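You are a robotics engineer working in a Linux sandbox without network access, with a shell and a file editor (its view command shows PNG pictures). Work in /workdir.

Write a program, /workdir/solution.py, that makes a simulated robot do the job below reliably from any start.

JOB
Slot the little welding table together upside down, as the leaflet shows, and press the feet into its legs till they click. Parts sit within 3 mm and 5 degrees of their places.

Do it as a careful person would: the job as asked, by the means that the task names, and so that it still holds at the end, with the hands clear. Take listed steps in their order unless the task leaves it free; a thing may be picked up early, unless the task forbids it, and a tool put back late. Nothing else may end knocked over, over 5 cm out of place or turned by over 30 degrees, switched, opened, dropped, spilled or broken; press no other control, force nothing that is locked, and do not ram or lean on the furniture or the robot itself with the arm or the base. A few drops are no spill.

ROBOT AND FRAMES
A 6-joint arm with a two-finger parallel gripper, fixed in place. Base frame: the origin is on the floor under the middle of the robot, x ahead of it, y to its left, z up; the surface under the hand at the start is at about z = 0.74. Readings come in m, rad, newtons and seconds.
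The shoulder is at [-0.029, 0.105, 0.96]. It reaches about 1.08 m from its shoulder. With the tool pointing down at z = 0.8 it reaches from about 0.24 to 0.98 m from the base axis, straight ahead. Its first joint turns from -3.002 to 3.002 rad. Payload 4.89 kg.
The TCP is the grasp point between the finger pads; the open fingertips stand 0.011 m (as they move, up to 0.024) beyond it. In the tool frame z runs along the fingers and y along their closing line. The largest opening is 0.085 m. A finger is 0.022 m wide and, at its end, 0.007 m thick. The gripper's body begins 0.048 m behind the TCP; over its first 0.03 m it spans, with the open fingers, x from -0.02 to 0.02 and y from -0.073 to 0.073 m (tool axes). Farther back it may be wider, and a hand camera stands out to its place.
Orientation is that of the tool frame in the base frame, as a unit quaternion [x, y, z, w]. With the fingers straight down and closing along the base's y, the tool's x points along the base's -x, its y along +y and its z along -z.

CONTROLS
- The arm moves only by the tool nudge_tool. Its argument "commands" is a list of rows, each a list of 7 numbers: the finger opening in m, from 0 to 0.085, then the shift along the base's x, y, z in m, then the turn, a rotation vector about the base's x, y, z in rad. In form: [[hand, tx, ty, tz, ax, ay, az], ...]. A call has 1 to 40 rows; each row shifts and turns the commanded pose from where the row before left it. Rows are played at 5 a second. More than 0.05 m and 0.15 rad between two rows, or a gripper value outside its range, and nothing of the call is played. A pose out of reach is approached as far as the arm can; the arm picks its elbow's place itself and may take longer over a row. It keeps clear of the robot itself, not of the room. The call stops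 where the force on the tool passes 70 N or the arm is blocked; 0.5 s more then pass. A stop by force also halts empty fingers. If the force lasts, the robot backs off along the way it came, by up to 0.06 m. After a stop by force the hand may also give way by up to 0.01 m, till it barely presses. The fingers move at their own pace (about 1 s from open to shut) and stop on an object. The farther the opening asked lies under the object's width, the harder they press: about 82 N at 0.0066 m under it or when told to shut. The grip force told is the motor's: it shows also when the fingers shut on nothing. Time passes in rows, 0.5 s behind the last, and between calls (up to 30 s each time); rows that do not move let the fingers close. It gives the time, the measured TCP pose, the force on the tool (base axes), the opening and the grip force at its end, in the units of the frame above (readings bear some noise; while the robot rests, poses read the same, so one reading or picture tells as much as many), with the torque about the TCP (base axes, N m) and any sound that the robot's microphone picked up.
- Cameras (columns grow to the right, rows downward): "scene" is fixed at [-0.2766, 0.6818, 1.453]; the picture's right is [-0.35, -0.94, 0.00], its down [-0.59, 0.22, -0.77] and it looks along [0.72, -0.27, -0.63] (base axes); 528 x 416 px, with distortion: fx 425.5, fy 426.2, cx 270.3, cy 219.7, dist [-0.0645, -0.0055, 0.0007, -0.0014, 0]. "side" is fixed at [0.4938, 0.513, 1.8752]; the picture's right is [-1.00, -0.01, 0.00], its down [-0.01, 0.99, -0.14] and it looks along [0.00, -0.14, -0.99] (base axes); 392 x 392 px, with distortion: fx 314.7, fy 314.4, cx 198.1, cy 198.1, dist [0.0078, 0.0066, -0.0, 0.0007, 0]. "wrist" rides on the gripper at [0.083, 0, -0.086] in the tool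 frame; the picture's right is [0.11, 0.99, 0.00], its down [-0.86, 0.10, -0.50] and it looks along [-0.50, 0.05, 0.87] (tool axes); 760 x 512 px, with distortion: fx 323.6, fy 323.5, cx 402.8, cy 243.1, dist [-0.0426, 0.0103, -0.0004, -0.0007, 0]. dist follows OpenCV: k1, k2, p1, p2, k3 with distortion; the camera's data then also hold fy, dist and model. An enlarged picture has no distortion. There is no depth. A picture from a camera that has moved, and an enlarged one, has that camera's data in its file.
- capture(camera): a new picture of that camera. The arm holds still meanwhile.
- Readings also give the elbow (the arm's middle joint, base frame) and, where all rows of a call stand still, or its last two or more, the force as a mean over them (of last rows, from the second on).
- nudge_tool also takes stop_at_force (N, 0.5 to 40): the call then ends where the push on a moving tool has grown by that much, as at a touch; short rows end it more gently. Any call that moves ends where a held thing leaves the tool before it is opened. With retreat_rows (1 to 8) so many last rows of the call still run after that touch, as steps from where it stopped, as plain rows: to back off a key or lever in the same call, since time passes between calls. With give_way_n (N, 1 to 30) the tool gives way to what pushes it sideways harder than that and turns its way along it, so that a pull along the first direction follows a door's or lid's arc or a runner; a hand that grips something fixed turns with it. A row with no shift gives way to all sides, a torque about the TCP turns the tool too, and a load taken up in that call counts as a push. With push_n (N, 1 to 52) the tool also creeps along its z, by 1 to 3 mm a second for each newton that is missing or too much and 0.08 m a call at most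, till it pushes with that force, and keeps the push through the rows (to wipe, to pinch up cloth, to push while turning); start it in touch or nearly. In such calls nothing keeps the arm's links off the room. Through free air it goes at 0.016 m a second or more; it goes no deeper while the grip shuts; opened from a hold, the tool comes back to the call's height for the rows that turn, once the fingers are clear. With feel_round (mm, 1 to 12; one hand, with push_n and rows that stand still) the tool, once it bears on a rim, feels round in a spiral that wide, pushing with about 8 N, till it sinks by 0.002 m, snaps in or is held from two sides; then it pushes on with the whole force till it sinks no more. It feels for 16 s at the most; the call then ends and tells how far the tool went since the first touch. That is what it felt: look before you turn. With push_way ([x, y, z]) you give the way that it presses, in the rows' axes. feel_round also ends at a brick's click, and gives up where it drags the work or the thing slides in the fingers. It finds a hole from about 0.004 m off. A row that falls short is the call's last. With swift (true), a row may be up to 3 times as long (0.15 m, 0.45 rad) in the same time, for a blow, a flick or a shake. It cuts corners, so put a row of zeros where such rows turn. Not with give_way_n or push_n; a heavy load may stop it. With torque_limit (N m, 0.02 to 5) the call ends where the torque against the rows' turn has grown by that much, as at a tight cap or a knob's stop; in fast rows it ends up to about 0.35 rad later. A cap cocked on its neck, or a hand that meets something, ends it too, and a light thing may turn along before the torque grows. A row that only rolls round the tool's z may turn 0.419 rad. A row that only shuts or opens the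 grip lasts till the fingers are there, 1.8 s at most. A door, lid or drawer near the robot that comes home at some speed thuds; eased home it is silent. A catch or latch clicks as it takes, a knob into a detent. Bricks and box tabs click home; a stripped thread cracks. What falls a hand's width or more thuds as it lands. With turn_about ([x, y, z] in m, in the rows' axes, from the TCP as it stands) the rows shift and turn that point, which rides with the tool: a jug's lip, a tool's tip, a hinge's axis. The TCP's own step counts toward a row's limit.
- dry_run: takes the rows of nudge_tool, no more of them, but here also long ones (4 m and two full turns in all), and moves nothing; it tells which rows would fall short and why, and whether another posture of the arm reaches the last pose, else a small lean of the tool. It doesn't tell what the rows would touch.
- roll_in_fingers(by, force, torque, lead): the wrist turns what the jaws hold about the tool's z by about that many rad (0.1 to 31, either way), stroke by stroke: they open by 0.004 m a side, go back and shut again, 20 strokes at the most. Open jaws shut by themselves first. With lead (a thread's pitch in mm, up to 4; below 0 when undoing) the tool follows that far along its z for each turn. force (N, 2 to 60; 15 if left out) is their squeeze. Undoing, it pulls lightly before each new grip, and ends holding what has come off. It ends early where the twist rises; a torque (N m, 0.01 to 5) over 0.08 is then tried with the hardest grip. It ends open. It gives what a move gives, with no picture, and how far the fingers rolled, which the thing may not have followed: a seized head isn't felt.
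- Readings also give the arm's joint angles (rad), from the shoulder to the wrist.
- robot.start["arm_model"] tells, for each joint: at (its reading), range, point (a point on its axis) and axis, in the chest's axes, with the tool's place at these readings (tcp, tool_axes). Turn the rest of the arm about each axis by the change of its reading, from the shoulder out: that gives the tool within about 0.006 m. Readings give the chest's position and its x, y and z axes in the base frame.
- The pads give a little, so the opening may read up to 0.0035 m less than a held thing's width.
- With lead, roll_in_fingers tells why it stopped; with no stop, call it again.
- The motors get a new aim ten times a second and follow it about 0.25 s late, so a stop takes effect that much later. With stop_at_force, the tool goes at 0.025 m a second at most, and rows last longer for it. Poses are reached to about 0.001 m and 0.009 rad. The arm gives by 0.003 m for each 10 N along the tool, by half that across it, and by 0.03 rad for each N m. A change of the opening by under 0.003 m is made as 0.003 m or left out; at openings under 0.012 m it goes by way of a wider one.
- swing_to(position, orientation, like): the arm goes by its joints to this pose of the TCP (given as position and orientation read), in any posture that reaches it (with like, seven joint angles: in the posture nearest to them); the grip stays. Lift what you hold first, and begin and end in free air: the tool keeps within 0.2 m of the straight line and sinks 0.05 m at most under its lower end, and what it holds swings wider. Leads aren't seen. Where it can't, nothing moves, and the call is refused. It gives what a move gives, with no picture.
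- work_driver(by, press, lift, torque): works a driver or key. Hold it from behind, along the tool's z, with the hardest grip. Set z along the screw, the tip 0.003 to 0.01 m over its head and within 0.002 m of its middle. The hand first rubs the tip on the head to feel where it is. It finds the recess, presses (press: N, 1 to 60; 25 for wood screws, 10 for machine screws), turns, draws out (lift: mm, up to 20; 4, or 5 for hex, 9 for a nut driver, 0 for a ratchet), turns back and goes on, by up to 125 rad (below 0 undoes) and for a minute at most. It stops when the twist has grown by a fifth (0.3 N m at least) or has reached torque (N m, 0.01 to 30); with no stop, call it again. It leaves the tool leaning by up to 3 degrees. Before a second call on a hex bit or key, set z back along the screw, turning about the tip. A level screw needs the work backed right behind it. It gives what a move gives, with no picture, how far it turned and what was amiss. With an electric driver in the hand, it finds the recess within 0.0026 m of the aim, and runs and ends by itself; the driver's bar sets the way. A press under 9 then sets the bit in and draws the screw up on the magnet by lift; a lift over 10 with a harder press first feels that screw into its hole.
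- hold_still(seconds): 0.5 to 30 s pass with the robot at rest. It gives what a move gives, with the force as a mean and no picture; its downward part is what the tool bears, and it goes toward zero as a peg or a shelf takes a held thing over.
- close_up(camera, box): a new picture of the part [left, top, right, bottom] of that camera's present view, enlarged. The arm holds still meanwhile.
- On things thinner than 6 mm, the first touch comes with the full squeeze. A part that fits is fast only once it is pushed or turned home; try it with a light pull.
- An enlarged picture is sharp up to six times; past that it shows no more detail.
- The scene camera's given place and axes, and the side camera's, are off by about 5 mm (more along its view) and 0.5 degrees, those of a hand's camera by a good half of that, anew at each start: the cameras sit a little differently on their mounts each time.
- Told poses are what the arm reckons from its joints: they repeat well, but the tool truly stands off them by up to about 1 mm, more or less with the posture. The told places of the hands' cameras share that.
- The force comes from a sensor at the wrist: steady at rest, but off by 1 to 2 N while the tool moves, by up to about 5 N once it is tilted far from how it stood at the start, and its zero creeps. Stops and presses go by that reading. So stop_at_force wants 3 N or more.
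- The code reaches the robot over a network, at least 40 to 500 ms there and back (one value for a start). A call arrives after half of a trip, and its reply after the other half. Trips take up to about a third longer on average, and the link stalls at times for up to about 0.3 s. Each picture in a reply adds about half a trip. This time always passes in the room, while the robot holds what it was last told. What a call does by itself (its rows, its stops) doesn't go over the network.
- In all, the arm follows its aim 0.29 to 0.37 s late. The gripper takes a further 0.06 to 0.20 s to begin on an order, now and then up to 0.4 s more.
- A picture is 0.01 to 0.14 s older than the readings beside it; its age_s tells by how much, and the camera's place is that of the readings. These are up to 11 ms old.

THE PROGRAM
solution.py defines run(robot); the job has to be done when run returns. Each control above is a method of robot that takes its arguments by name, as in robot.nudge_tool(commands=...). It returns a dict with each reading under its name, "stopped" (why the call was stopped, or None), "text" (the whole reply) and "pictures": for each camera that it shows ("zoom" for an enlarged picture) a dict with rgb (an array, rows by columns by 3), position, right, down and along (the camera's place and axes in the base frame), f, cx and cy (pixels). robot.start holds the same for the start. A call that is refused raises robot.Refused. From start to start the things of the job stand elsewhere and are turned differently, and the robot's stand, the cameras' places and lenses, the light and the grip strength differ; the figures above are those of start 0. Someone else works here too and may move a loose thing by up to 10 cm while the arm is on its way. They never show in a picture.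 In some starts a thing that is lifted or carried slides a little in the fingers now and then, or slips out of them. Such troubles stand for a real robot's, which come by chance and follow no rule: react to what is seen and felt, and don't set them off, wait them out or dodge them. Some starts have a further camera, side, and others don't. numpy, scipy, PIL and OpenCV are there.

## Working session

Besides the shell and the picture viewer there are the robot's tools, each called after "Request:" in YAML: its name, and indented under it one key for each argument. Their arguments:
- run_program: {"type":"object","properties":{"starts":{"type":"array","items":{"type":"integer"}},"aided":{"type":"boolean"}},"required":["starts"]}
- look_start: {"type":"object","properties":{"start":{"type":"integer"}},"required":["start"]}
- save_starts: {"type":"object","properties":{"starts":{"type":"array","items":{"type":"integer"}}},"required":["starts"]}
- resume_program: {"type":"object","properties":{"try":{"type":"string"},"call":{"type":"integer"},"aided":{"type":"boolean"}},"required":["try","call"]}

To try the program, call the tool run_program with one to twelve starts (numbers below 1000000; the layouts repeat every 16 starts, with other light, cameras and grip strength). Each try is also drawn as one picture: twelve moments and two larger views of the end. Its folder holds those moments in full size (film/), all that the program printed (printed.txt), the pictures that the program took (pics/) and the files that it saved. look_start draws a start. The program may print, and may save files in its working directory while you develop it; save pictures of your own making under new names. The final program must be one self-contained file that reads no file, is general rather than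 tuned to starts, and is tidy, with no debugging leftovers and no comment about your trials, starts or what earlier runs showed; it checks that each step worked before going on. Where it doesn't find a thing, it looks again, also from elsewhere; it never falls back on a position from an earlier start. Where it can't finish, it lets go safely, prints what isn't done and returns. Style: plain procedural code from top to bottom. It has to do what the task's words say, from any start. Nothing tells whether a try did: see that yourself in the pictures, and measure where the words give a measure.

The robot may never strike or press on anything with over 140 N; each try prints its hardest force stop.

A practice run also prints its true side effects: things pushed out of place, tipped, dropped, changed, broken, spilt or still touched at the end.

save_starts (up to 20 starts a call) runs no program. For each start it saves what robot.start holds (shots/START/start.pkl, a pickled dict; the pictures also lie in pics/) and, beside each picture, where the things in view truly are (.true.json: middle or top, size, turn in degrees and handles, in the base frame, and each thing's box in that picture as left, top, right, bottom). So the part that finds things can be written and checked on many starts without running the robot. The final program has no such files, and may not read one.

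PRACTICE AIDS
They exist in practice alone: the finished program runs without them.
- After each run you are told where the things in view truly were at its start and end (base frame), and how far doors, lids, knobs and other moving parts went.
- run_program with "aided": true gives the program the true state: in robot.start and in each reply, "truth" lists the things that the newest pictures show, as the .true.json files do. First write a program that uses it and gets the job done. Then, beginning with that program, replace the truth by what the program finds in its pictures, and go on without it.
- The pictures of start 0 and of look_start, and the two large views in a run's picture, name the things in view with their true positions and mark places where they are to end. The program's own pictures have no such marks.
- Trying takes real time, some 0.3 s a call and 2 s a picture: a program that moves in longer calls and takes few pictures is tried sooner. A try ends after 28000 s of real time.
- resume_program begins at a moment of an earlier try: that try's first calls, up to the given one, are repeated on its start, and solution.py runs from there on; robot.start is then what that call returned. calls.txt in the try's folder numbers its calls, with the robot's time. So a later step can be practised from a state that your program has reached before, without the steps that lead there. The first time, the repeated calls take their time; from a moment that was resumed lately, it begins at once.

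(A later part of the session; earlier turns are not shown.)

View /workdir/dev/a.png

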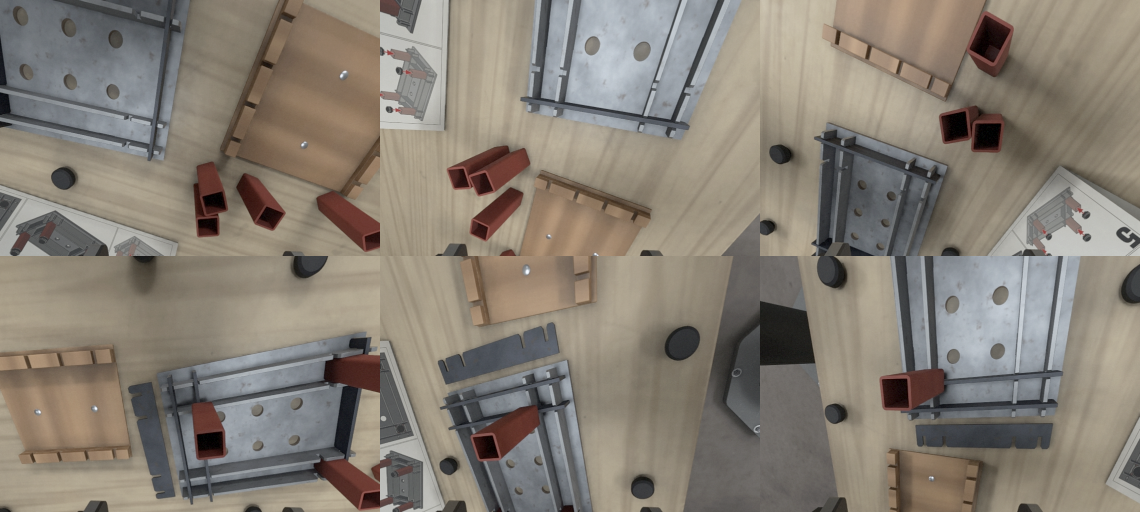

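View /workdir/dev/foot.png

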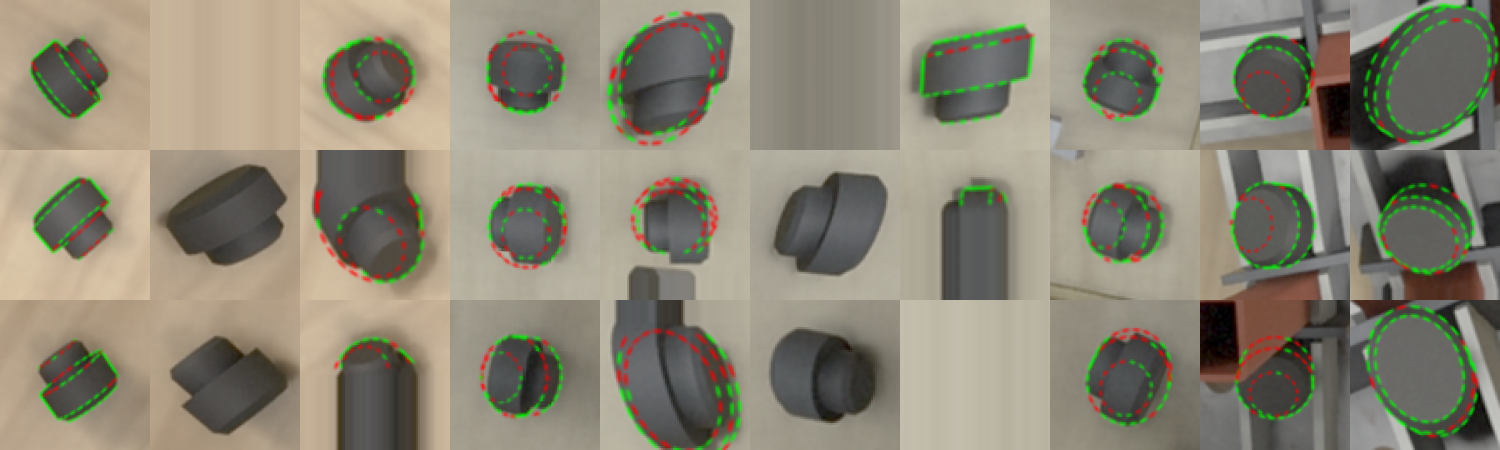

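```bash
cd /workdir; wc dev/p1.py dev/p2.py dev/p3.py; cat dev/mk.sh dev/mksab.sh; cat dev/p1.py
```

```text
  672  3774 29300 dev/p1.py
  229  1377 11283 dev/p2.py
  554  3130 25565 dev/p3.py
 1455  8281 66148 total
cd /workdir && cat dev/p[0-9].py dev/hook.py > solution.py && python3 -m py_compile solution.py
# mksab.sh "kinds" prob seed
cd /workdir && sh dev/mk.sh && echo "SAB=[$1];PROB=$2;SEED=$3" >> solution.py && cat dev/sab.py >> solution.py
"""Slot the little welding table together upside down and press its feet home.

The order is the leaflet's: long ribs into the plate, cross ribs into the long
ribs, legs into the corner pockets, feet into the legs.  Parts are found by
fitting their edges to pictures of the wrist camera, which is first calibrated
on the plate.  Poses are 4 x 4 matrices in the base frame.  A part's frame lies
in the middle of its top face, with z up and x along its length.
"""
from itertools import product
from types import SimpleNamespace

import cv2
import numpy as np
from scipy import fft
from scipy.optimize import least_squares
from scipy.spatial.transform import Rotation

MM = 0.001
UP = np.array([0.0, 0.0, 1.0])
ROUGH_BENCH_HEIGHT = 0.74
WIDE_OPEN = 0.085
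FINGER_PLAY = 0.011
RIB_HEIGHT = 0.032
COMB_DEPTH = 0.023
UNFIT = -99


class Trouble(Exception):
    """A step could not be done."""


# ---------------------------------------------------------------- geometry

def pose(shift=(0, 0, 0), turn=(0, 0, 0)):
    frame = np.eye(4)
    frame[:3, :3] = cv2.Rodrigues(np.array(turn, float))[0]
    frame[:3, 3] = shift
    return frame


def spin(angle):
    return pose(turn=(0, 0, angle))


def apply(frame, points):
    return np.asarray(points) @ frame[:3, :3].T + frame[:3, 3]


def inverse(frame):
    return np.linalg.inv(frame)


def unit(vector):
    return vector / np.maximum(np.linalg.norm(vector, axis=-1, keepdims=True), 1e-12)


def raised(frame, height):
    return pose(UP * height) @ frame


def turned_about(frame, point, turn):
    return pose(point, turn) @ pose(-np.asarray(point)) @ frame


def turn_between(start, end):
    return Rotation.from_matrix(end[:3, :3] @ start[:3, :3].T).as_rotvec()


def distance(one, other):
    return np.linalg.norm(one[:3, 3] - other[:3, 3])


def blend(start, end, share):
    shift = (end[:3, 3] - start[:3, 3]) * share
    return pose(shift) @ turned_about(start, start[:3, 3], turn_between(start, end) * share)


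def heading(vector):
    return np.arctan2(vector[1], vector[0])


def wrap(angle, period=2 * np.pi):
    return (angle + period / 2) % period - period / 2


def frame_from_axes(origin, axes):
    return pose(origin, Rotation.from_matrix(np.array(axes).T).as_rotvec())


def corners(box):
    return np.array([[x, y, z] for x in box[0] for y in box[1] for z in box[2]])


# ---------------------------------------------------------------- shapes
# Sizes are the kit's proportions in mm; its true scale is measured on the plate.
# An edge piece holds its two ends and the normals of the two faces that meet there.

def edge(start, end, pieces, normals=(UP, 0 * UP), trim=0.06):
    stops = np.linspace(trim, 1 - trim, pieces + 1)[:, None]
    points = (np.array(start) * (1 - stops) + np.array(end) * stops) * MM
    return [[a, b, *normals] for a, b in zip(points[:-1], points[1:])]


def moved_edges(frame, edges, scale=1.0):
    return np.hstack([apply(frame, edges[:, :2] * scale), edges[:, 2:] @ frame[:3, :3].T])


def rectangle(left, right, near, far, piece):
    ring = np.array([(left, near, 0), (right, near, 0), (right, far, 0), (left, far, 0)])
    edges = []
    for start, end in zip(ring, np.roll(ring, -1, 0)):
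        length = np.linalg.norm(end - start)
        edges += edge(start, end, max(1, round(length / piece)), trim=min(0.15, 2 / length))
    return edges


def circle(centre, radius, pieces, slopes=((0, 1), (0, 0))):
    edges = []
    for angle in np.arange(pieces) * 2 * np.pi / pieces:
        out = spin(angle)[:3, 0]
        middle, half = centre + radius * out, np.cross(UP, out) * radius * 0.08
        edges += edge(middle - half, middle + half, 1, [a * out + b * UP for a, b in slopes], 0)
    return edges


def plate_edges():
    edges = rectangle(-122, 122, -92, 92, 18)
    for x in (-45, 45):
        for y in (-76, -46, 46, 76):
            edges += rectangle(x - 10.2, x + 10.2, y - 2.2, y + 2.2, 7)
    for x in (-50, 0, 50):
        for y in (-25, 25):
            edges += circle((x, y, 0), 7.9, 12)
    return edges


def rib_edges(stretches):
    """The stretches of a rib's top face; their short ends are repeated to give them weight."""
    edges = sum((rectangle(left, right, -2, 2, 9) for left, right in stretches), [])
    ends = [piece for piece in edges if abs(piece[0][0] - piece[1][0]) < 1e-6]
    return edges + ends * (12 // len(ends))


def notch(x, mouth, inward):
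    return [(x - 4.3, mouth), (x - 2.3, mouth + 3 * inward), (x - 2.3, -16),
            (x + 2.3, -16), (x + 2.3, mouth + 3 * inward), (x + 4.3, mouth)]


def rib_body(half):
    """All edges of a rib, from the right half of its profile, taken clockwise."""
    ring = np.insert(np.vstack([half, np.flipud(half) * (-1, 1)]), 1, 0, axis=1)
    edges, across = [], np.array([0, 1.0, 0])
    for start, end in zip(ring, np.roll(ring, -1, 0)):
        length, out = np.linalg.norm(end - start), unit(np.cross(end - start, across))
        for face in (across, -across):
            edges += edge(start + 2 * face, end + 2 * face, round(length / 9), (out, face))
    return edges


def leg_edges():
    edges = rectangle(-10.5, 10.5, -10.5, 10.5, 5)
    edges += [[start - 0.11 * UP, end - 0.11 * UP, -UP, 0 * UP] for start, end, _, _ in edges]
    for angle in np.arange(4) * np.pi / 2:
        out, side = spin(angle)[:3, :2].T
        start, end = 12.5 * out - 10 * side, 12.5 * out + 10 * side
        edges += edge(start, end, 4, (UP, out))
        edges += edge(start - 109.5 * UP, end - 109.5 * UP, 3, (-UP, out))
        for bend in np.radians([0, 22.5, 45, 67.5, 90]):
            top = 10 * (out + side) + 2.5 * spin(angle + bend)[:3, 0]
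            faces = [spin(angle + np.clip(bend + d, 0, np.pi / 2))[:3, 0] for d in (-0.2, 0.2)]
            edges += edge(top, top - 110 * UP, 8, faces)
    return edges


def foot_edges():
    bevel = (0.77, 0.64)
    edges = circle((0, 0, 0), 12, 24, ((0, 1), bevel))
    edges += circle((0, 0, -3), 14.45, 24, (bevel, (1, 0)))
    edges += circle((0, 0, -14), 14.45, 24, ((1, 0), (0, -1)))
    edges += circle((0, 0, -23), 8.8, 16, ((0.3, -0.95), (0, 0)))
    for angle in np.arange(24) * np.pi / 12:
        rim, faces = 14.45 * spin(angle)[:3, 0], [spin(angle + d)[:3, 0] for d in (-0.131, 0.131)]
        edges += edge(rim - 3 * UP, rim - 14 * UP, 2, faces)
    return edges


def shape(name, edges, size, symmetry, top, grip=(0, 0), depth=0, tilt=0.0, sweep=0.0, body=None):
    """A kind of part.

    top: height of its top face over the bench while it is loose.
    grip: depth of the gripped spot under its top, and of the fingertips beyond that spot.
    depth: how far it goes into its seat.
    tilt, sweep: how it is tipped and slid to find a seat that has no lead-in.
    body: its edges as seen from any side, where these differ from those seen from above.
    """
    box = np.array([[-size[0] / 2, size[0] / 2], [-size[1] / 2, size[1] / 2], [-size[2], 0]])
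    return SimpleNamespace(name=name, edges=np.array(edges), box=box * MM, width=size[1] * MM,
                           symmetry=symmetry, top=top * MM, grip=np.array(grip) * MM,
                           depth=depth * MM, tilt=tilt, sweep=sweep * MM, body=np.array(body or edges))


LONG_RIB_TOP = [(-116, -110.3), (-101.7, -80.3), (-71.7, 71.7), (80.3, 101.7), (110.3, 116)]
LONG_RIB_SIDE = notch(76, 0, -1) + notch(106, 0, -1) + [
    (116, 0), (118, -3), (118, -32), (55, -32), (55, -39.5), (35, -39.5), (35, -32)]
CROSS_RIB_SIDE = [(88, 0), (88, -29), (86, -32)] + notch(76, -32, 1)[::-1] + notch(46, -32, 1)[::-1]

PLATE = shape("plate", plate_edges(), (244, 184, 8), 2, 8)
LONG_RIB = shape("long rib", rib_edges(LONG_RIB_TOP), (236, 4, 39.5), 2, 45, (11, 11), 7.5, 0.2, 1.8,
                 body=rib_body(LONG_RIB_SIDE))
CROSS_RIB = shape("cross rib", rib_edges([(-88, 88)]), (176, 4, 32), 2, 45, (11, 11), 32,
                  body=rib_body(CROSS_RIB_SIDE))
LEG = shape("leg", leg_edges(), (25, 25, 110), 4, 110, (18, 14), 32, 0.09, 3.5)
FOOT = shape("foot", foot_edges(), (29, 29, 23), 24, 23, (8.5, 5.5), 9)
KINDS = (LONG_RIB, CROSS_RIB, LEG, FOOT)


def is_rib(kind):
    return kind is LONG_RIB or kind is CROSS_RIB


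def fingertip_reach(opening):
    """How far the fingertips stand beyond the TCP; they swing back as they open."""
    return np.sqrt(0.057 ** 2 - (opening / 2 - 0.005) ** 2) - 0.0325


def hand_boxes(opening):
    """The hand in the tool frame: fingers and their links, then body and cameras."""
    gap, tip = opening / 2 / MM, fingertip_reach(opening) / MM
    finger = [[(-11, 11), (gap, gap + 7), (tip - 38, tip)],
              [(-8, 8), (gap + 7, gap + 13.5), (tip - 44, tip - 6)],
              [(-19, 19), (gap, gap + 32), (tip - 62, tip - 42)],
              [(-19, 19), (gap / 2, 50 + gap / 2), (-60, tip - 62)],
              [(-19, 19), (0, 63 + gap / 4), (-95, -55)]]
    mirrored = [[x, (-y[1], -y[0]), z] for x, y, z in finger]
    body = [[(-38, 38), (-38, 38), (-200, -95)],
            [(58, 102), (-22, 22), (-125, -78)],
            [(-58, -33), (-14, 14), (-125, -83)]]
    return np.array(finger + mirrored + body) * MM


# ---------------------------------------------------------------- the arm

def camera_frame(picture):
    return frame_from_axes(picture["position"], [picture[k] for k in ("right", "down", "along")])


def connect(robot):
    """Collect the arm's measures and its present state."""
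    start, model = robot.start, robot.start["arm_model"]
    chest = frame_from_axes(start["chest position"], start["chest axes"])
    tool = chest @ frame_from_axes(model["tcp"], model["tool_axes"])
    points, hinge = apply(chest, model["point"]), chest[:3, :3] @ model["axis"][1]
    span = [np.linalg.norm(np.cross(points[b] - points[a], hinge)) for a, b in ((1, 3), (3, 4))]
    wrist = apply(inverse(tool), points[5])
    camera = start["pictures"]["wrist"]
    return SimpleNamespace(
        robot=robot, reading=start, aim=tool, opening=WIDE_OPEN, camera=camera, heard="",
        mount=inverse(tool) @ camera_frame(camera), mount_error=np.eye(4),
        shoulder=points[0], upper=span[0], fore=span[1], aside=(points[5] - points[0]) @ hinge,
        wrist_link=np.hypot(*wrist[:2]), hand_length=-wrist[2],
        roll_limit=model["range"][6][1] - 0.06)


def measured(arm):
    return pose(arm.reading["position"], Rotation.from_quat(arm.reading["orientation"]).as_rotvec())


def outward(arm, point):
    return unit((point - arm.shoulder) * [1, 1, 0])


def posture(arm, tool):
    """For a tool pose: the reach to spare, the last joint's angle and points along the arm."""
    wrist = tool[:3, 3] - arm.hand_length * tool[:3, 2] - arm.shoulder
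    swing = heading(wrist) - np.arcsin(min(1, arm.aside / np.hypot(*wrist[:2])))
    hinge = spin(swing)[:3, 1]
    back = unit(np.cross(hinge, tool[:3, 2]))
    knuckle = wrist + arm.wrist_link * back
    end = knuckle - arm.aside * hinge
    length = np.linalg.norm(end)
    along = (length ** 2 + arm.upper ** 2 - arm.fore ** 2) / (2 * length)
    rise = np.sqrt(max(arm.upper ** 2 - along ** 2, 0))
    elbow = (along * end + rise * np.cross(end, hinge)) / length
    roll = np.arctan2(-back @ tool[:3, 1], back @ tool[:3, 0])
    links = [np.linspace(a, b, 8) for a, b in ((wrist, knuckle), (knuckle, end), (end, elbow))]
    return arm.upper + arm.fore - length - 0.008, roll, np.vstack(links) + arm.shoulder


def reachable(arm, tool):
    spare, roll, _ = posture(arm, tool)
    return 0 < spare < 0.55 and abs(roll) < arm.roll_limit


def leaned(arm, tool, angle):
    """The tool turned about its TCP so that the fingers point away from the robot."""
    return turned_about(tool, tool[:3, 3], np.cross(outward(arm, tool[:3, 3]), UP) * angle)


def within_reach(arm, tool):
    for angle in np.arange(0, 0.9, 0.02):
        if posture(arm, leaned(arm, tool, angle))[0] > 0:
            break
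    return leaned(arm, tool, angle)


def fingers_down(point, yaw):
    return pose(point, (0, 0, yaw)) @ pose(turn=(np.pi, 0, 0))


def move(arm, goals, step=0.045, rest=0, **options):
    """Go straight from goal to goal.  Tells whether the arm got through without a stop."""
    path = [arm.aim]
    for goal in goals:
        start = path[-1]
        rows = max(distance(start, goal) / step, np.linalg.norm(turn_between(start, goal)) / 0.14)
        path += [blend(start, goal, share) for share in np.linspace(0, 1, int(rows) + 2)[1:]]
    path += [path[-1]] * rest
    for first in range(0, len(path) - 1, 40):
        part = path[first:first + 41]
        rows = [[arm.opening, *(b[:3, 3] - a[:3, 3]), *turn_between(a, b)]
                for a, b in zip(part[:-1], part[1:])]
        arm.reading = arm.robot.nudge_tool(commands=np.round(rows, 7).tolist(), **options)
        arm.aim = part[-1]
        arm.heard += str(arm.reading.get("heard", ""))
        if arm.reading["stopped"]:
            here = measured(arm)
            line = [blend(a, b, share) for a, b in zip(part[:-1], part[1:])
                    for share in np.linspace(0, 1, int(distance(a, b) / 0.0002) + 2)]
            arm.aim = min(line, key=lambda on: distance(on, here)
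                          + 0.02 * np.abs(on - here)[:3, :3].max())
            return False
    return True


def glide(arm, goals):
    """Move through free air, where the readings also correct the record of the aim."""
    done = move(arm, goals, rest=2)
    if done:
        here = measured(arm)
        astray = distance(arm.aim, here) > 0.003 or np.abs(arm.aim - here)[:3, :3].max() > 0.025
        arm.aim = blend(arm.aim, here, 1 if astray else 0.2)
        if astray:
            done = move(arm, goals[-1:], rest=2)
    return done


def route(arm, goal, height):
    """Up, round the robot at a safe height without overwinding the wrist, and down."""
    ends = []
    for tool in (arm.aim, goal):
        top = within_reach(arm, raised(tool, max(0, height - tool[2, 3])))
        offset = top[:3, 3] - arm.shoulder
        local = spin(-heading(offset)) @ top
        axis = np.cross(-UP, local[:3, 2])
        lean = unit(axis) * np.arctan2(np.linalg.norm(axis), -local[2, 2])
        roll = posture(arm, tool)[1]
        roll += wrap(np.pi - heading((pose(turn=-lean) @ local)[:3, 0]) - roll)
        ends.append([heading(offset), np.hypot(*offset[:2]), offset[2], roll, *lean])
    change = np.abs(np.subtract(*ends))
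    count = int(max(np.linalg.norm(change[:3]) / 0.04, (change[0] + change[3:].sum()) / 0.13))
    way = [within_reach(arm, pose(arm.shoulder, UP * swing) @ pose((radius, 0, z), lean)
                        @ fingers_down((0, 0, 0), np.pi - roll))
           for swing, radius, z, roll, *lean in np.linspace(*ends, count + 2)]
    climbs = [[within_reach(arm, raised(tool, z)) for z in np.arange(0.04, height - tool[2, 3], 0.04)]
              for tool in (arm.aim, goal)]
    return climbs[0] + way + climbs[1][::-1] + [goal]


# ---------------------------------------------------------------- pictures

def project(lens, frame, points):
    """Pixels of points in the base frame, for a camera at this frame."""
    local = (np.asarray(points) - frame[:3, 3]) @ frame[:3, :3]
    flat = local[..., :2] / np.maximum(local[..., 2:], 0.005)
    if lens.get("dist") is not None:
        k1, k2, p1, p2, k3 = lens["dist"]
        square = np.minimum((flat ** 2).sum(-1, keepdims=True), 3.5)
        radial = 1 + square * (k1 + square * (k2 + square * k3))
        flat = flat * (radial + 2 * (flat @ [p2, p1])[..., None]) + square * [p2, p1]
    return flat * [lens["f"], lens.get("fy", lens["f"])] + [lens["cx"], lens["cy"]]


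def paint(mask, view, points):
    pixels = np.clip(project(view.lens, view.frame, points), -5000, 5000)
    cv2.fillConvexPoly(mask, cv2.convexHull(np.round(pixels).astype(np.int32)), 1)


def make_view(arm, picture):
    told = camera_frame(picture)
    view = SimpleNamespace(
        lens=picture, told=told, frame=told @ arm.mount_error, tool=told @ inverse(arm.mount),
        image=cv2.GaussianBlur(picture["rgb"].astype(np.float32), (0, 0), 0.7))
    hand = np.zeros(view.image.shape[:2], np.uint8)
    for box in hand_boxes(arm.reading["grip_width"])[:10]:
        paint(hand, view, apply(view.tool, corners(box)))
    hand[[0, -1]] = hand[:, [0, -1]] = 1
    view.free = 1 - cv2.dilate(hand, np.ones((7, 7))).astype(np.float32)
    return view


def photograph(arm, points=None):
    """A picture of the wrist camera, enlarged on the given points."""
    if points is None:
        return make_view(arm, arm.robot.capture(camera="wrist")["pictures"]["wrist"])
    size = np.array(arm.camera["rgb"].shape[1::-1])
    pixels = project(arm.camera, measured(arm) @ arm.mount @ arm.mount_error, points)
    low, high = np.clip(pixels.min(0), 0, size), np.clip(pixels.max(0), 0, size)
    half = size / 2 * np.clip(((high - low) / size).max(), 0.2, 0.9)
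    middle = np.clip((low + high) / 2, half, size - half)
    box = [int(round(value)) for value in (*(middle - half), *(middle + half))]
    return make_view(arm, arm.robot.close_up(camera="wrist", box=box)["pictures"]["zoom"])


def disc(centre, radius):
    return np.array([centre + radius * spin(angle)[:3, 0] for angle in np.arange(0, 6.2, 0.39)])


def sample(image, pixels, method=cv2.INTER_LINEAR):
    flat = pixels.reshape(len(pixels), -1, 2).astype(np.float32)
    return cv2.remap(image, flat, None, method).reshape(pixels.shape[:-1] + image.shape[2:])


def ground_grid(centre, radius, cell):
    steps = np.arange(-radius, radius, cell)
    x, y = np.meshgrid(steps, steps)
    return np.dstack([x, y, 0 * x]) + centre


def edge_image(image, blur):
    """Edges as complex numbers: their doubled direction, and a strength of up to 1."""
    rows, columns = np.gradient(cv2.GaussianBlur(np.log(image + 15), (0, 0), blur), axis=(0, 1))
    doubled = ((columns + 1j * rows) ** 2).mean(2)
    return doubled / (np.abs(doubled) + (0.024 / blur) ** 2)


def edge_field(views, grid):
    """The edges that the views show on a grid of points."""
    total, count = 0, 0
    for view in views:
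        pixels = project(view.lens, view.frame, grid)
        weight = cv2.erode(sample(view.free, pixels, cv2.INTER_NEAREST), np.ones((5, 5)))
        total = total + weight * edge_image(sample(view.image, pixels), 0.8)
        count = count + (weight > 0)
    return (total / np.maximum(count, 1)).astype(np.complex64)


def match_outline(views, edges, scale, centre, radius, yaws, cell, count):
    """The level poses near centre at which the edges of a top face match best."""
    grid = ground_grid(centre, radius, cell)
    side = len(grid)
    size = fft.next_fast_len(side + int(np.abs(edges[:, :2, :2]).max() * 1.5 / cell))
    spectrum = fft.fft2(edge_field(views, grid), (size, size))
    best, best_yaw = np.zeros((side, side), np.float32), np.zeros((side, side))
    for yaw in yaws:
        ends = apply(spin(yaw), edges[:, :2]) * scale / cell
        cells = np.round(-ends.mean(1)).astype(int) % size
        kernel = np.zeros((size, size), np.complex64)
        np.add.at(kernel, (cells[:, 1], cells[:, 0]), -np.exp(-2j * heading((ends[:, 1] - ends[:, 0]).T)))
        score = fft.ifft2(spectrum * fft.fft2(kernel)).real[:side, :side] / len(edges)
        best_yaw[score > best] = yaw
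        best = np.maximum(best, score)
    peaks = np.argwhere((best == cv2.dilate(best, np.ones((9, 9)))) & (best > 0.15))
    peaks = sorted(map(tuple, peaks), key=lambda at: -best[at])[:count]
    return [(best[at], pose(grid[at], UP * best_yaw[at])) for at in peaks]


def in_sight(edges, cameras):
    """Which edge pieces show from these places, given in the part's frame."""
    normals = edges[:, 2:]
    facing = np.tensordot(cameras, normals, (-1, -1)) > (normals * edges[:, :1]).sum(2)
    rounded = (normals[:, 0] * normals[:, 1]).sum(1) > 0.9
    return np.where(rounded, facing[..., 0] != facing[..., 1], facing.any(-1))


def find_edges(view, edges, frame, scale, reach):
    """Look across each edge piece in sight, up to reach (m), for an edge in the picture."""
    ends = apply(frame, edges[:, :2] * scale)
    sight = view.frame[:3, 3] - ends.mean(1)
    pixels = project(view.lens, view.frame, ends)
    shown = in_sight(edges, apply(inverse(frame), view.frame[:3, 3]) / scale)
    shown &= (sample(view.free, pixels) > 0.99).all(1)
    if not shown.any():
        return None
    middle, along = pixels[shown].mean(1), pixels[shown, 1] - pixels[shown, 0]
    normal = unit(along[:, ::-1] * [-1, 1])
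    span = np.clip(np.ceil(reach * view.lens["f"] / np.linalg.norm(sight[shown], axis=1).mean()), 2, 60)
    offsets = np.arange(-span - 1, span + 1.1, 0.5)
    comb = (middle[:, None, None] + along[:, None, None] * np.linspace(-0.5, 0.5, 7)[:, None, None]
            + normal[:, None, None] * offsets[:, None])
    profile = sample(view.image, comb, cv2.INTER_CUBIC).mean(1)
    slope = np.linalg.norm(profile[:, 2:] - profile[:, :-2], axis=2)
    before, here, after = slope[:, :-2], slope[:, 1:-1], slope[:, 2:]
    contrast = here / (profile[:, 2:-2].mean(2) + 30)
    peak = (here >= before) & (here > after) & (contrast > 0.03)
    peak &= sample(view.free, comb[:, 3, 2:-2]) > 0.99
    merit = peak * np.sqrt(contrast) * np.exp(-(offsets[2:-2] / span) ** 2)
    at = np.arange(len(middle)), merit.argmax(1)
    bend = np.minimum(before[at] - 2 * here[at] + after[at], -1e-6)
    offset = offsets[2:-2][at[1]] + 0.25 * (before[at] - after[at]) / bend
    found = merit[at] > 0
    return SimpleNamespace(view=view, points=edges[shown, :2].mean(1)[found], normal=normal[found],
                           pixels=(middle + normal * offset[:, None])[found], span=span,
                           shown=shown, matched=found & (np.abs(offset) < 1))


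def edge_errors(hits, camera, frame, scale):
    """How far the found edges lie from the model's, with stray ones played down."""
    pixels = project(hits.view.lens, camera, apply(frame, hits.points * scale))
    error = ((pixels - hits.pixels) * hits.normal).sum(1) / (0.25 * hits.span)
    return np.sign(error) * np.sqrt(np.log1p(error ** 2))


def support(edges, seen):
    """The share of matched edges: lengthwise or crosswise, whichever is lower."""
    lengthwise = np.abs(edges[:, 1] - edges[:, 0]).argmax(1) == 0
    shares = []
    for group in (lengthwise, ~lengthwise):
        matched = [match for hits in seen for match in hits.matched[group[hits.shown]]]
        shares.append(sum(matched) / max(len(matched), 2))
    return min(shares)


def fit_pose(views, edges, frame, scale, spread, reaches):
    """Fit a part's pose to the pictures.  Gives it and the share of its edges that match.

    spread tells how far it may be off: along and about its own three axes.
    """
    def placed(values):
        return frame @ pose(*(values * spread).reshape(2, 3))

    def look(reach):
        found = [find_edges(view, edges, placed(change), scale, reach) for view in views]
        return [hits for hits in found if hits]

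    def errors(values):
        return np.concatenate([edge_errors(hits, hits.view.frame, placed(values), scale)
                               for hits in seen] + [values])

    change = np.zeros(6)
    for reach in reaches:
        seen = look(reach)
        change = least_squares(errors, change, max_nfev=12).x
    return placed(change), support(edges, look(0))


# ---------------------------------------------------------------- keeping clear

def lattice(box, spacing):
    axes = [np.linspace(low, high, int((high - low) / spacing) + 2) for low, high in box]
    points = corners(axes)
    return points[np.isclose(points[:, :, None], box).any((1, 2))]


def hand_balls(opening):
    """Balls (x, y, z, radius) that cover the hand, with a margin round all but the fingers."""
    balls = []
    for box in hand_boxes(opening):
        spacing, radius = (0.006, 0) if box[2, 1] > 0 else (0.015, 0.005)
        balls.append(np.insert(lattice(box, spacing), 3, radius, axis=1))
    return np.vstack(balls)


def boxes_of(bench, parts):
    return [(part.frame, part.kind.box * bench.scale) for part in parts]


def obstacles(bench, without=None):
    parts = [part for part in bench.loose + bench.placed if part is not without]
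    return boxes_of(bench, parts) + bench.fixtures


def gaps(points, boxes):
    """How far each point lies from the nearest of the boxes."""
    nearest, columns = np.ones(len(points)), np.vstack([points.T, np.ones(len(points))])
    for frame, box in boxes:
        local = inverse(frame)[:3] @ columns
        outside = local - np.clip(local, box[:, :1], box[:, 1:])
        nearest = np.minimum(nearest, (outside * outside).sum(0))
    return np.sqrt(nearest)


def clearance(arm, bench, tool, balls, boxes):
    """The room left round the hand and the arm at a tool pose."""
    links = posture(arm, tool)[2]
    points = np.vstack([apply(tool, balls[:, :3]), links])
    radii = np.r_[balls[:, 3], np.full(len(links), 0.07)]
    return (np.minimum(gaps(points, boxes), points[:, 2] - bench.height) - radii).min()


def travel(arm, bench, goal, held=None):
    """Go to a pose over all that is in the way.  A part is carried no higher than need be."""
    balls, boxes = hand_balls(arm.opening), obstacles(bench)
    if held:
        load = apply(held.frame, lattice(held.kind.box * bench.scale, 0.015))
        balls = np.vstack([balls, np.insert(load, 3, 0, axis=1)])
    lowest = bench.height + (0.045 if held else 0.145) + balls[:, 2].max()
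    for height in lowest + np.arange(0, 0.3, 0.015):
        way = route(arm, goal, height)
        if all(clearance(arm, bench, tool, balls, boxes) > 0.02
               for tool in way if tool[2, 3] > height - MM):
            break
    return glide(arm, way)


def viewpoint(arm, bench, target, away, roll=0.0, slant=0.0):
    """A tool pose from which the camera sees the target past the fingers."""
    ray, balls = pose(turn=(0, -0.17, 0))[:3, 2], hand_balls(arm.opening)
    upright = fingers_down(target, heading(-outward(arm, target)) - roll)
    for lean in np.arange(slant, 1.2, 0.05):
        for length in np.arange(away, 0.8, 0.02):
            tool = leaned(arm, upright, lean) @ pose(-arm.mount[:3, 3] - ray * length)
            if (tool[2, 3] > bench.height + 0.19
                    and clearance(arm, bench, tool, balls, obstacles(bench)) > 0.03):
                break
        if reachable(arm, tool):
            return tool
    return arm.aim


# ---------------------------------------------------------------- the plate

def calibrate(arm, bench, views, reaches):
    """Fit the plate's pose, the kit's scale and the wrist camera's mount to the pictures."""
    spread = np.array([0.02, 0.02, 0.01, 0.002, 0.002, 0.1, 0.05] + [0.004] * 3 + [0.006] * 3)
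    level, scale = pose(bench.plate[:3, 3], UP * heading(bench.plate[:3, 0])), bench.scale

    def unpack(values):
        values = values * spread
        return level @ pose(values[:3], values[3:6]), scale + values[6], pose(values[7:10], values[10:])

    def errors(values):
        plate, size, mount = unpack(values)
        return np.concatenate([edge_errors(hits, hits.view.told @ mount, plate, size)
                               for hits in seen] + [2 * values])

    change = np.r_[np.zeros(7), arm.mount_error[:3, 3], turn_between(np.eye(4), arm.mount_error)] / spread
    for reach in reaches:
        seen = [find_edges(view, PLATE.edges, bench.plate, bench.scale, reach) for view in views]
        seen = [hits for hits in seen if hits]
        change = least_squares(errors, change, max_nfev=20).x
        bench.plate, bench.scale, arm.mount_error = unpack(change)
        for view in views:
            view.frame = view.told @ arm.mount_error
    bench.height = bench.plate[2, 3] + PLATE.box[2, 0] * bench.scale
    return sum(hits.matched.sum() for hits in seen) / (len(PLATE.edges) * len(views))


def find_plate(arm, bench):
    """Search from where the scene camera points outwards, and calibrate on the plate."""
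    scene = arm.robot.start["pictures"]["scene"]
    focus = scene["position"] + scene["along"] * (ROUGH_BENCH_HEIGHT - scene["position"][2]) / scene["along"][2]
    for swing in (0, 0.35, -0.35, 0.8, -0.8, 1.3, -1.3):
        bench.height, arm.mount_error = ROUGH_BENCH_HEIGHT, np.eye(4)
        centre = apply(spin(swing), focus) + 0.008 * UP
        travel(arm, bench, viewpoint(arm, bench, centre, 0.5))
        views = [photograph(arm)]
        matches = [(score, scale, frame) for scale in np.arange(0.86, 1.15, 0.02)
                   for score, frame in match_outline(views, PLATE.edges, scale, centre, 0.38,
                                                     np.arange(0, np.pi, 0.03), 0.0025, 1)]
        if not matches:
            continue
        _, bench.scale, bench.plate = max(matches, key=lambda match: match[0])
        if calibrate(arm, bench, views, (0.006, 0.004, 0, 0)) < 0.35:
            continue
        for roll, slant in ((0, 0.45), (1.7, 0), (0, 0), (-1.7, 0)):
            travel(arm, bench, viewpoint(arm, bench, bench.plate[:3, 3], 0.28, roll, slant))
            views.append(photograph(arm, apply(bench.plate, corners(PLATE.box * bench.scale * 1.1))))
            matched = calibrate(arm, bench, views, (0.008, 0.005, 0.003, 0.002, 0, 0))
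        if matched > 0.55:
            return views
    raise Trouble("the plate was not found")
```

```bash
cd /workdir; cat dev/p2.py
```

```text
# ---------------------------------------------------------------- finding the parts

def new_part(kind, frame, merit=1.0, fallen=False):
    """merit: how well it matched the pictures.  stuck_at: where it was pulled in vain."""
    return SimpleNamespace(kind=kind, frame=frame, merit=merit, fallen=fallen, stuck_at=[])


def leaflet_sides(views, sheet):
    """How clearly two side edges show in the plane of the sheet, and where."""
    across, up = np.meshgrid(np.linspace(-0.26, 0.26, 261), np.arange(0.01, 0.22, 0.002))
    strength = edge_field(views, apply(sheet, np.dstack([0 * up, across, up]))).real.mean(0)
    sides = [np.argmax(strength * (across[0] * sign > 0.16)) for sign in (-1, 1)]
    return strength[sides].sum(), across[0, sides]


def find_leaflet(arm, bench, views):
    """The box that the leaning leaflet fills, found by its lower edge behind the plate."""
    ahead = outward(arm, bench.plate[:3, 3])
    centre = np.r_[bench.plate[:2, 3], bench.height] + 0.19 * ahead
    line = np.array(edge((0, -200, 0), (0, 200, 0), 80, trim=0))
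    yaws = heading(ahead) + np.arange(-0.6, 0.6, 0.01)
    for _, frame in match_outline(views, line, 1, centre, 0.42, yaws, 0.002, 100):
        if np.linalg.norm(frame[:3, 3] - centre) < 0.22:
            sheet = max((frame @ pose(turn=(0, lean, 0)) for lean in np.arange(0.3, 0.7, 0.02)),
                        key=lambda sheet: leaflet_sides(views, sheet)[0])
            sides = leaflet_sides(views, sheet)[1] + (-0.005, 0.005)
            return [(sheet, np.array([(-0.005, 0.02), sides, (0, 0.78 * np.ptp(sides))]))]
    return []


def colour_at(views, points):
    pixels = [project(view.lens, view.frame, points) for view in views]
    colours = np.vstack([sample(view.image, at)[sample(view.free, at) > 0.99]
                         for view, at in zip(views, pixels)])
    return np.median(colours, axis=0) + 1 if len(colours) else np.ones(3)


def right_colour(bench, views, kind, frame):
    """Legs are redder than the plate, feet darker; ribs are bare metal."""
    rim = apply(frame, disc(0 * UP, 0.0115 * bench.scale)[:16:4])
    colour = colour_at(views, rim) / bench.steel
    if kind is LEG:
        return colour[0] > 1.35 * colour[1]
    return kind is not FOOT or colour.max() < 0.75


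def refine(bench, views, kind, frame):
    if frame[2, 2] > 0.999:
        edges, spread = kind.edges, (0.003, 0.003, 0.001, 0, 0, 0.1)
    else:
        edges, spread = kind.body, (0.0004, 0.0004, 0.0004, 0.004, 0.004, 0.004)
    return fit_pose(views, edges, frame, bench.scale, np.array(spread), (0.003, 0.0015, 0))


def overlaps(bench, part, others):
    spine = apply(part.frame, np.outer(np.linspace(*part.kind.box[0], 9), (0.8, 0, 0)))
    return gaps(spine, boxes_of(bench, others)).min() < 0.005


def find_parts(bench, views, kind, centre, radius, least):
    """Loose parts of a kind that stand near centre and match at least so well, the best first."""
    centre = np.r_[centre[:2], bench.height + kind.top * bench.scale]
    outline = kind.edges[(kind.edges[:, :2, 2] > -0.004).all(1)]
    yaws = np.arange(0, 2 * np.pi / kind.symmetry, 0.0018 / kind.box[0, 1])
    candidates, parts = [], []
    for score, frame in match_outline(views, outline, bench.scale, centre, radius, yaws, 0.0012, 24):
        if score > least - 0.2 and right_colour(bench, views, kind, frame):
            frame, matched = refine(bench, views, kind, frame)
            candidates.append(new_part(kind, frame, (score + matched) / 2))
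    others = bench.placed + [part for part in bench.loose if part.kind is not kind]
    for part in sorted(candidates, key=lambda part: -part.merit):
        if part.merit > least and not overlaps(bench, part, parts + others):
            parts.append(part)
    return parts


def masked(bench, view):
    """The view with the leaflet and the parts that are already known played down."""
    known = np.zeros(view.free.shape, np.uint8)
    for frame, box in boxes_of(bench, bench.loose + bench.placed) + bench.leaflet:
        paint(known, view, apply(frame, corners(box + (-MM, MM))))
    return SimpleNamespace(**{**vars(view), "free": view.free * (1 - np.float32(0.4) * known)})


def best_outline(views, fields, edges, frames):
    """Of many poses, the one whose edges fall best on those of the pictures, and its score."""
    ends = np.einsum("nij,pkj->npki", frames[:, :3, :3], edges[:, :2], optimize=True)
    ends += frames[:, None, None, :3, 3]
    scores = 0
    for view, field in zip(views, fields):
        pixels = project(view.lens, view.frame, ends)
        along = (pixels[:, :, 1] - pixels[:, :, 0]) @ (1, 1j)
        shown = in_sight(edges, (inverse(frames) @ view.frame)[:, :3, 3])
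        agreement = -(sample(field, pixels.mean(2)) @ (1, 1j) * along.conj() / (along + 1e-9)).real
        weight = shown * np.abs(along)
        scores = scores + (agreement * weight).sum(1) / (weight.sum(1) + 1) / len(views)
    return scores.max(), frames[scores.argmax()]


def jittered(frame, spread, random):
    changes = random.normal(size=(250, 6)) * spread * (random.random((250, 6)) < 0.5)
    frames = np.tile(np.eye(4), (251, 1, 1))
    frames[1:, :3, :3], frames[1:, :3, 3] = Rotation.from_rotvec(changes[:, 3:]).as_matrix(), changes[:, :3]
    return frame @ frames


def find_fallen(bench, views, kind, centre, radius):
    """The best match for a part that lies anyhow near centre.

    Its outlines in the first view give guesses; the other views tell their height and slope.
    """
    laid = pose(turn=(0, np.pi / 2 * (kind is LEG), 0)) @ pose(-kind.box.mean(1) * bench.scale)
    edges, half = moved_edges(laid, kind.body, bench.scale), np.ptp(kind.box, axis=1).max() / 2
    open_views = [masked(bench, view) for view in views]
    level, guesses = np.r_[centre[:2], bench.height + 0.02], []
    for roll in np.arange(12) * np.pi / 6:
        rolled = moved_edges(pose(turn=(roll, 0, 0)), edges)
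        outline = rolled[in_sight(rolled, 10 * UP) & (np.abs(unit(rolled[:, 1] - rolled[:, 0])[:, 2]) < 0.9)]
        guesses += [(score, frame @ pose(turn=(roll, 0, 0))) for score, frame in match_outline(
            open_views[:1], outline, 1, level, radius, np.arange(0, np.pi, 0.003 / half), 0.0016, 8)]
    fields = [edge_image(view.image, 1.5) * view.free for view in open_views]
    fields = [np.dstack([field.real, field.imag]).astype(np.float32) for field in fields]
    random, parts = np.random.default_rng(0), [new_part(kind, pose(level), merit=0)]
    for _, guess in sorted(guesses, key=lambda guess: -guess[0])[:60]:
        ray, hinge = views[0].frame[:3, 3] - guess[:3, 3], np.cross(UP, guess[:3, 0])
        frames = [pose(ray / ray[2] * rise) @ turned_about(guess, guess[:3, 3], hinge * np.arctan(dip / half))
                  for rise in np.arange(-0.018, 0.045, 0.004) for dip in np.linspace(-0.035, 0.035, 15)]
        score, frame = best_outline(views, fields, edges, np.array(frames))
        for size in (1, 1, 0.5, 0.25):
            spread = size * np.array([0.006, 0.003, 0.003, 0.25, 0.003 / half, 0.003 / half])
            score, frame = best_outline(views, fields, edges, jittered(frame, spread, random))
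        frame, matched = fit_pose(views, edges, frame, 1, 3 * spread, (0.002, 0.001, 0))
        part = new_part(kind, frame @ laid, (score + matched) / 2, fallen=True)
        lowest = apply(frame, edges[:, 0])[:, 2].min()
        spine = apply(frame, np.outer(np.linspace(-half, half, 9), (0.8, 0, 0)))
        if lowest > bench.height - 0.004 and np.median(gaps(spine, obstacles(bench))) > 0.0008:
            parts.append(part)
    best = max(parts, key=lambda part: part.merit)
    log('FALLEN' if best.merit>.6 else 'fallen',best.merit,truth_near(kind,best.frame,bench))
    return best


def remember(bench, parts):
    bench.loose = [part for part in bench.loose if not overlaps(bench, part, parts)] + parts


def forget(bench, part):
    bench.loose = [other for other in bench.loose if other is not part]


def missing(bench, kind):
    return 4 - sum(part.kind is kind for part in bench.loose + bench.placed)


def look_around(arm, bench, turn):
    """Wide pictures of the bench on both sides of the plate, from other places at each turn."""
    ahead = outward(arm, bench.plate[:3, 3])
    aside, beyond = ((0.3, 0.03), (0.42, 0.18), (0.25, -0.12))[turn % 3]
    views = []
    for side in (-1, 0, 1):
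        target = bench.plate[:3, 3] + side * aside * np.cross(UP, ahead) + beyond * ahead
        travel(arm, bench, viewpoint(arm, bench, target, 0.5 if side else 0.42))
        views.append(photograph(arm))
    return views


def look_closely(arm, bench, target, sides):
    """Enlarged pictures of a place, from sides that are given by roll and slant."""
    views = []
    for roll, slant in sides:
        travel(arm, bench, viewpoint(arm, bench, target, 0.33, roll, slant))
        views.append(photograph(arm, disc(target, 0.18)))
    return views


def survey(arm, bench, kinds, turns):
    """Look over the whole bench for standing parts of these kinds."""
    for turn in range(turns):
        wide = look_around(arm, bench, turn)
        if not bench.fixtures:
            bench.leaflet = find_leaflet(arm, bench, wide)
            bench.fixtures = [(bench.plate, PLATE.box * bench.scale)] + bench.leaflet
        for kind in kinds:
            for guess in find_parts(bench, wide, kind, bench.plate[:3, 3], 0.7, 0.45)[:8]:
                if missing(bench, kind) > 0 and not overlaps(bench, guess, bench.loose):
                    views = look_closely(arm, bench, guess.frame[:3, 3], ((-0.5, 0.25), (0.5, 0)))
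                    remember(bench, find_parts(bench, views, kind, guess.frame[:3, 3], 0.2, 0.7))
        if all(missing(bench, kind) <= 0 for kind in kinds):
            break


def middle_of(bench, part):
    return apply(part.frame, part.kind.box.mean(1) * bench.scale)


def search_at(arm, bench, kind, place):
    """Look for a missing part near a place; a faint match off to the side gets a second look."""
    guesses = []
    while missing(bench, kind) > 0 and len(guesses) < 2:
        target = np.r_[place[:2], bench.height + 0.02]
        views = look_closely(arm, bench, target, ((0, 0), (-1.5, 0.3), (1.5, -0.3)))
        remember(bench, find_parts(bench, views, kind, target, 0.2, 0.7))
        if missing(bench, kind) > 0:
            guesses.append(find_fallen(bench, views, kind, target, 0.2))
            place = middle_of(bench, guesses[-1])
            if guesses[-1].merit > 0.72:
                bench.loose.append(guesses[-1])
            if guesses[-1].merit < 0.5 or np.hypot(*(place - target)[:2]) < 0.04:
                break
    return guesses


def search(arm, bench, kind, place):
    """Find a part that was moved or has fallen: first where it was last, then farther off."""
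    log('SEARCH',kind.name)
    guesses = search_at(arm, bench, kind, place)
    if missing(bench, kind) > 0:
        log('WIDER')
        survey(arm, bench, [kind], 1)
    for spot in disc(place, 0.2)[::3]:
        guesses += search_at(arm, bench, kind, spot)
    if missing(bench, kind) > 0:
        best = max(guesses, key=lambda guess: guess.merit)
        if best.merit > 0.58:
            bench.loose.append(best)
        else:
            survey(arm, bench, [kind], 3)
```

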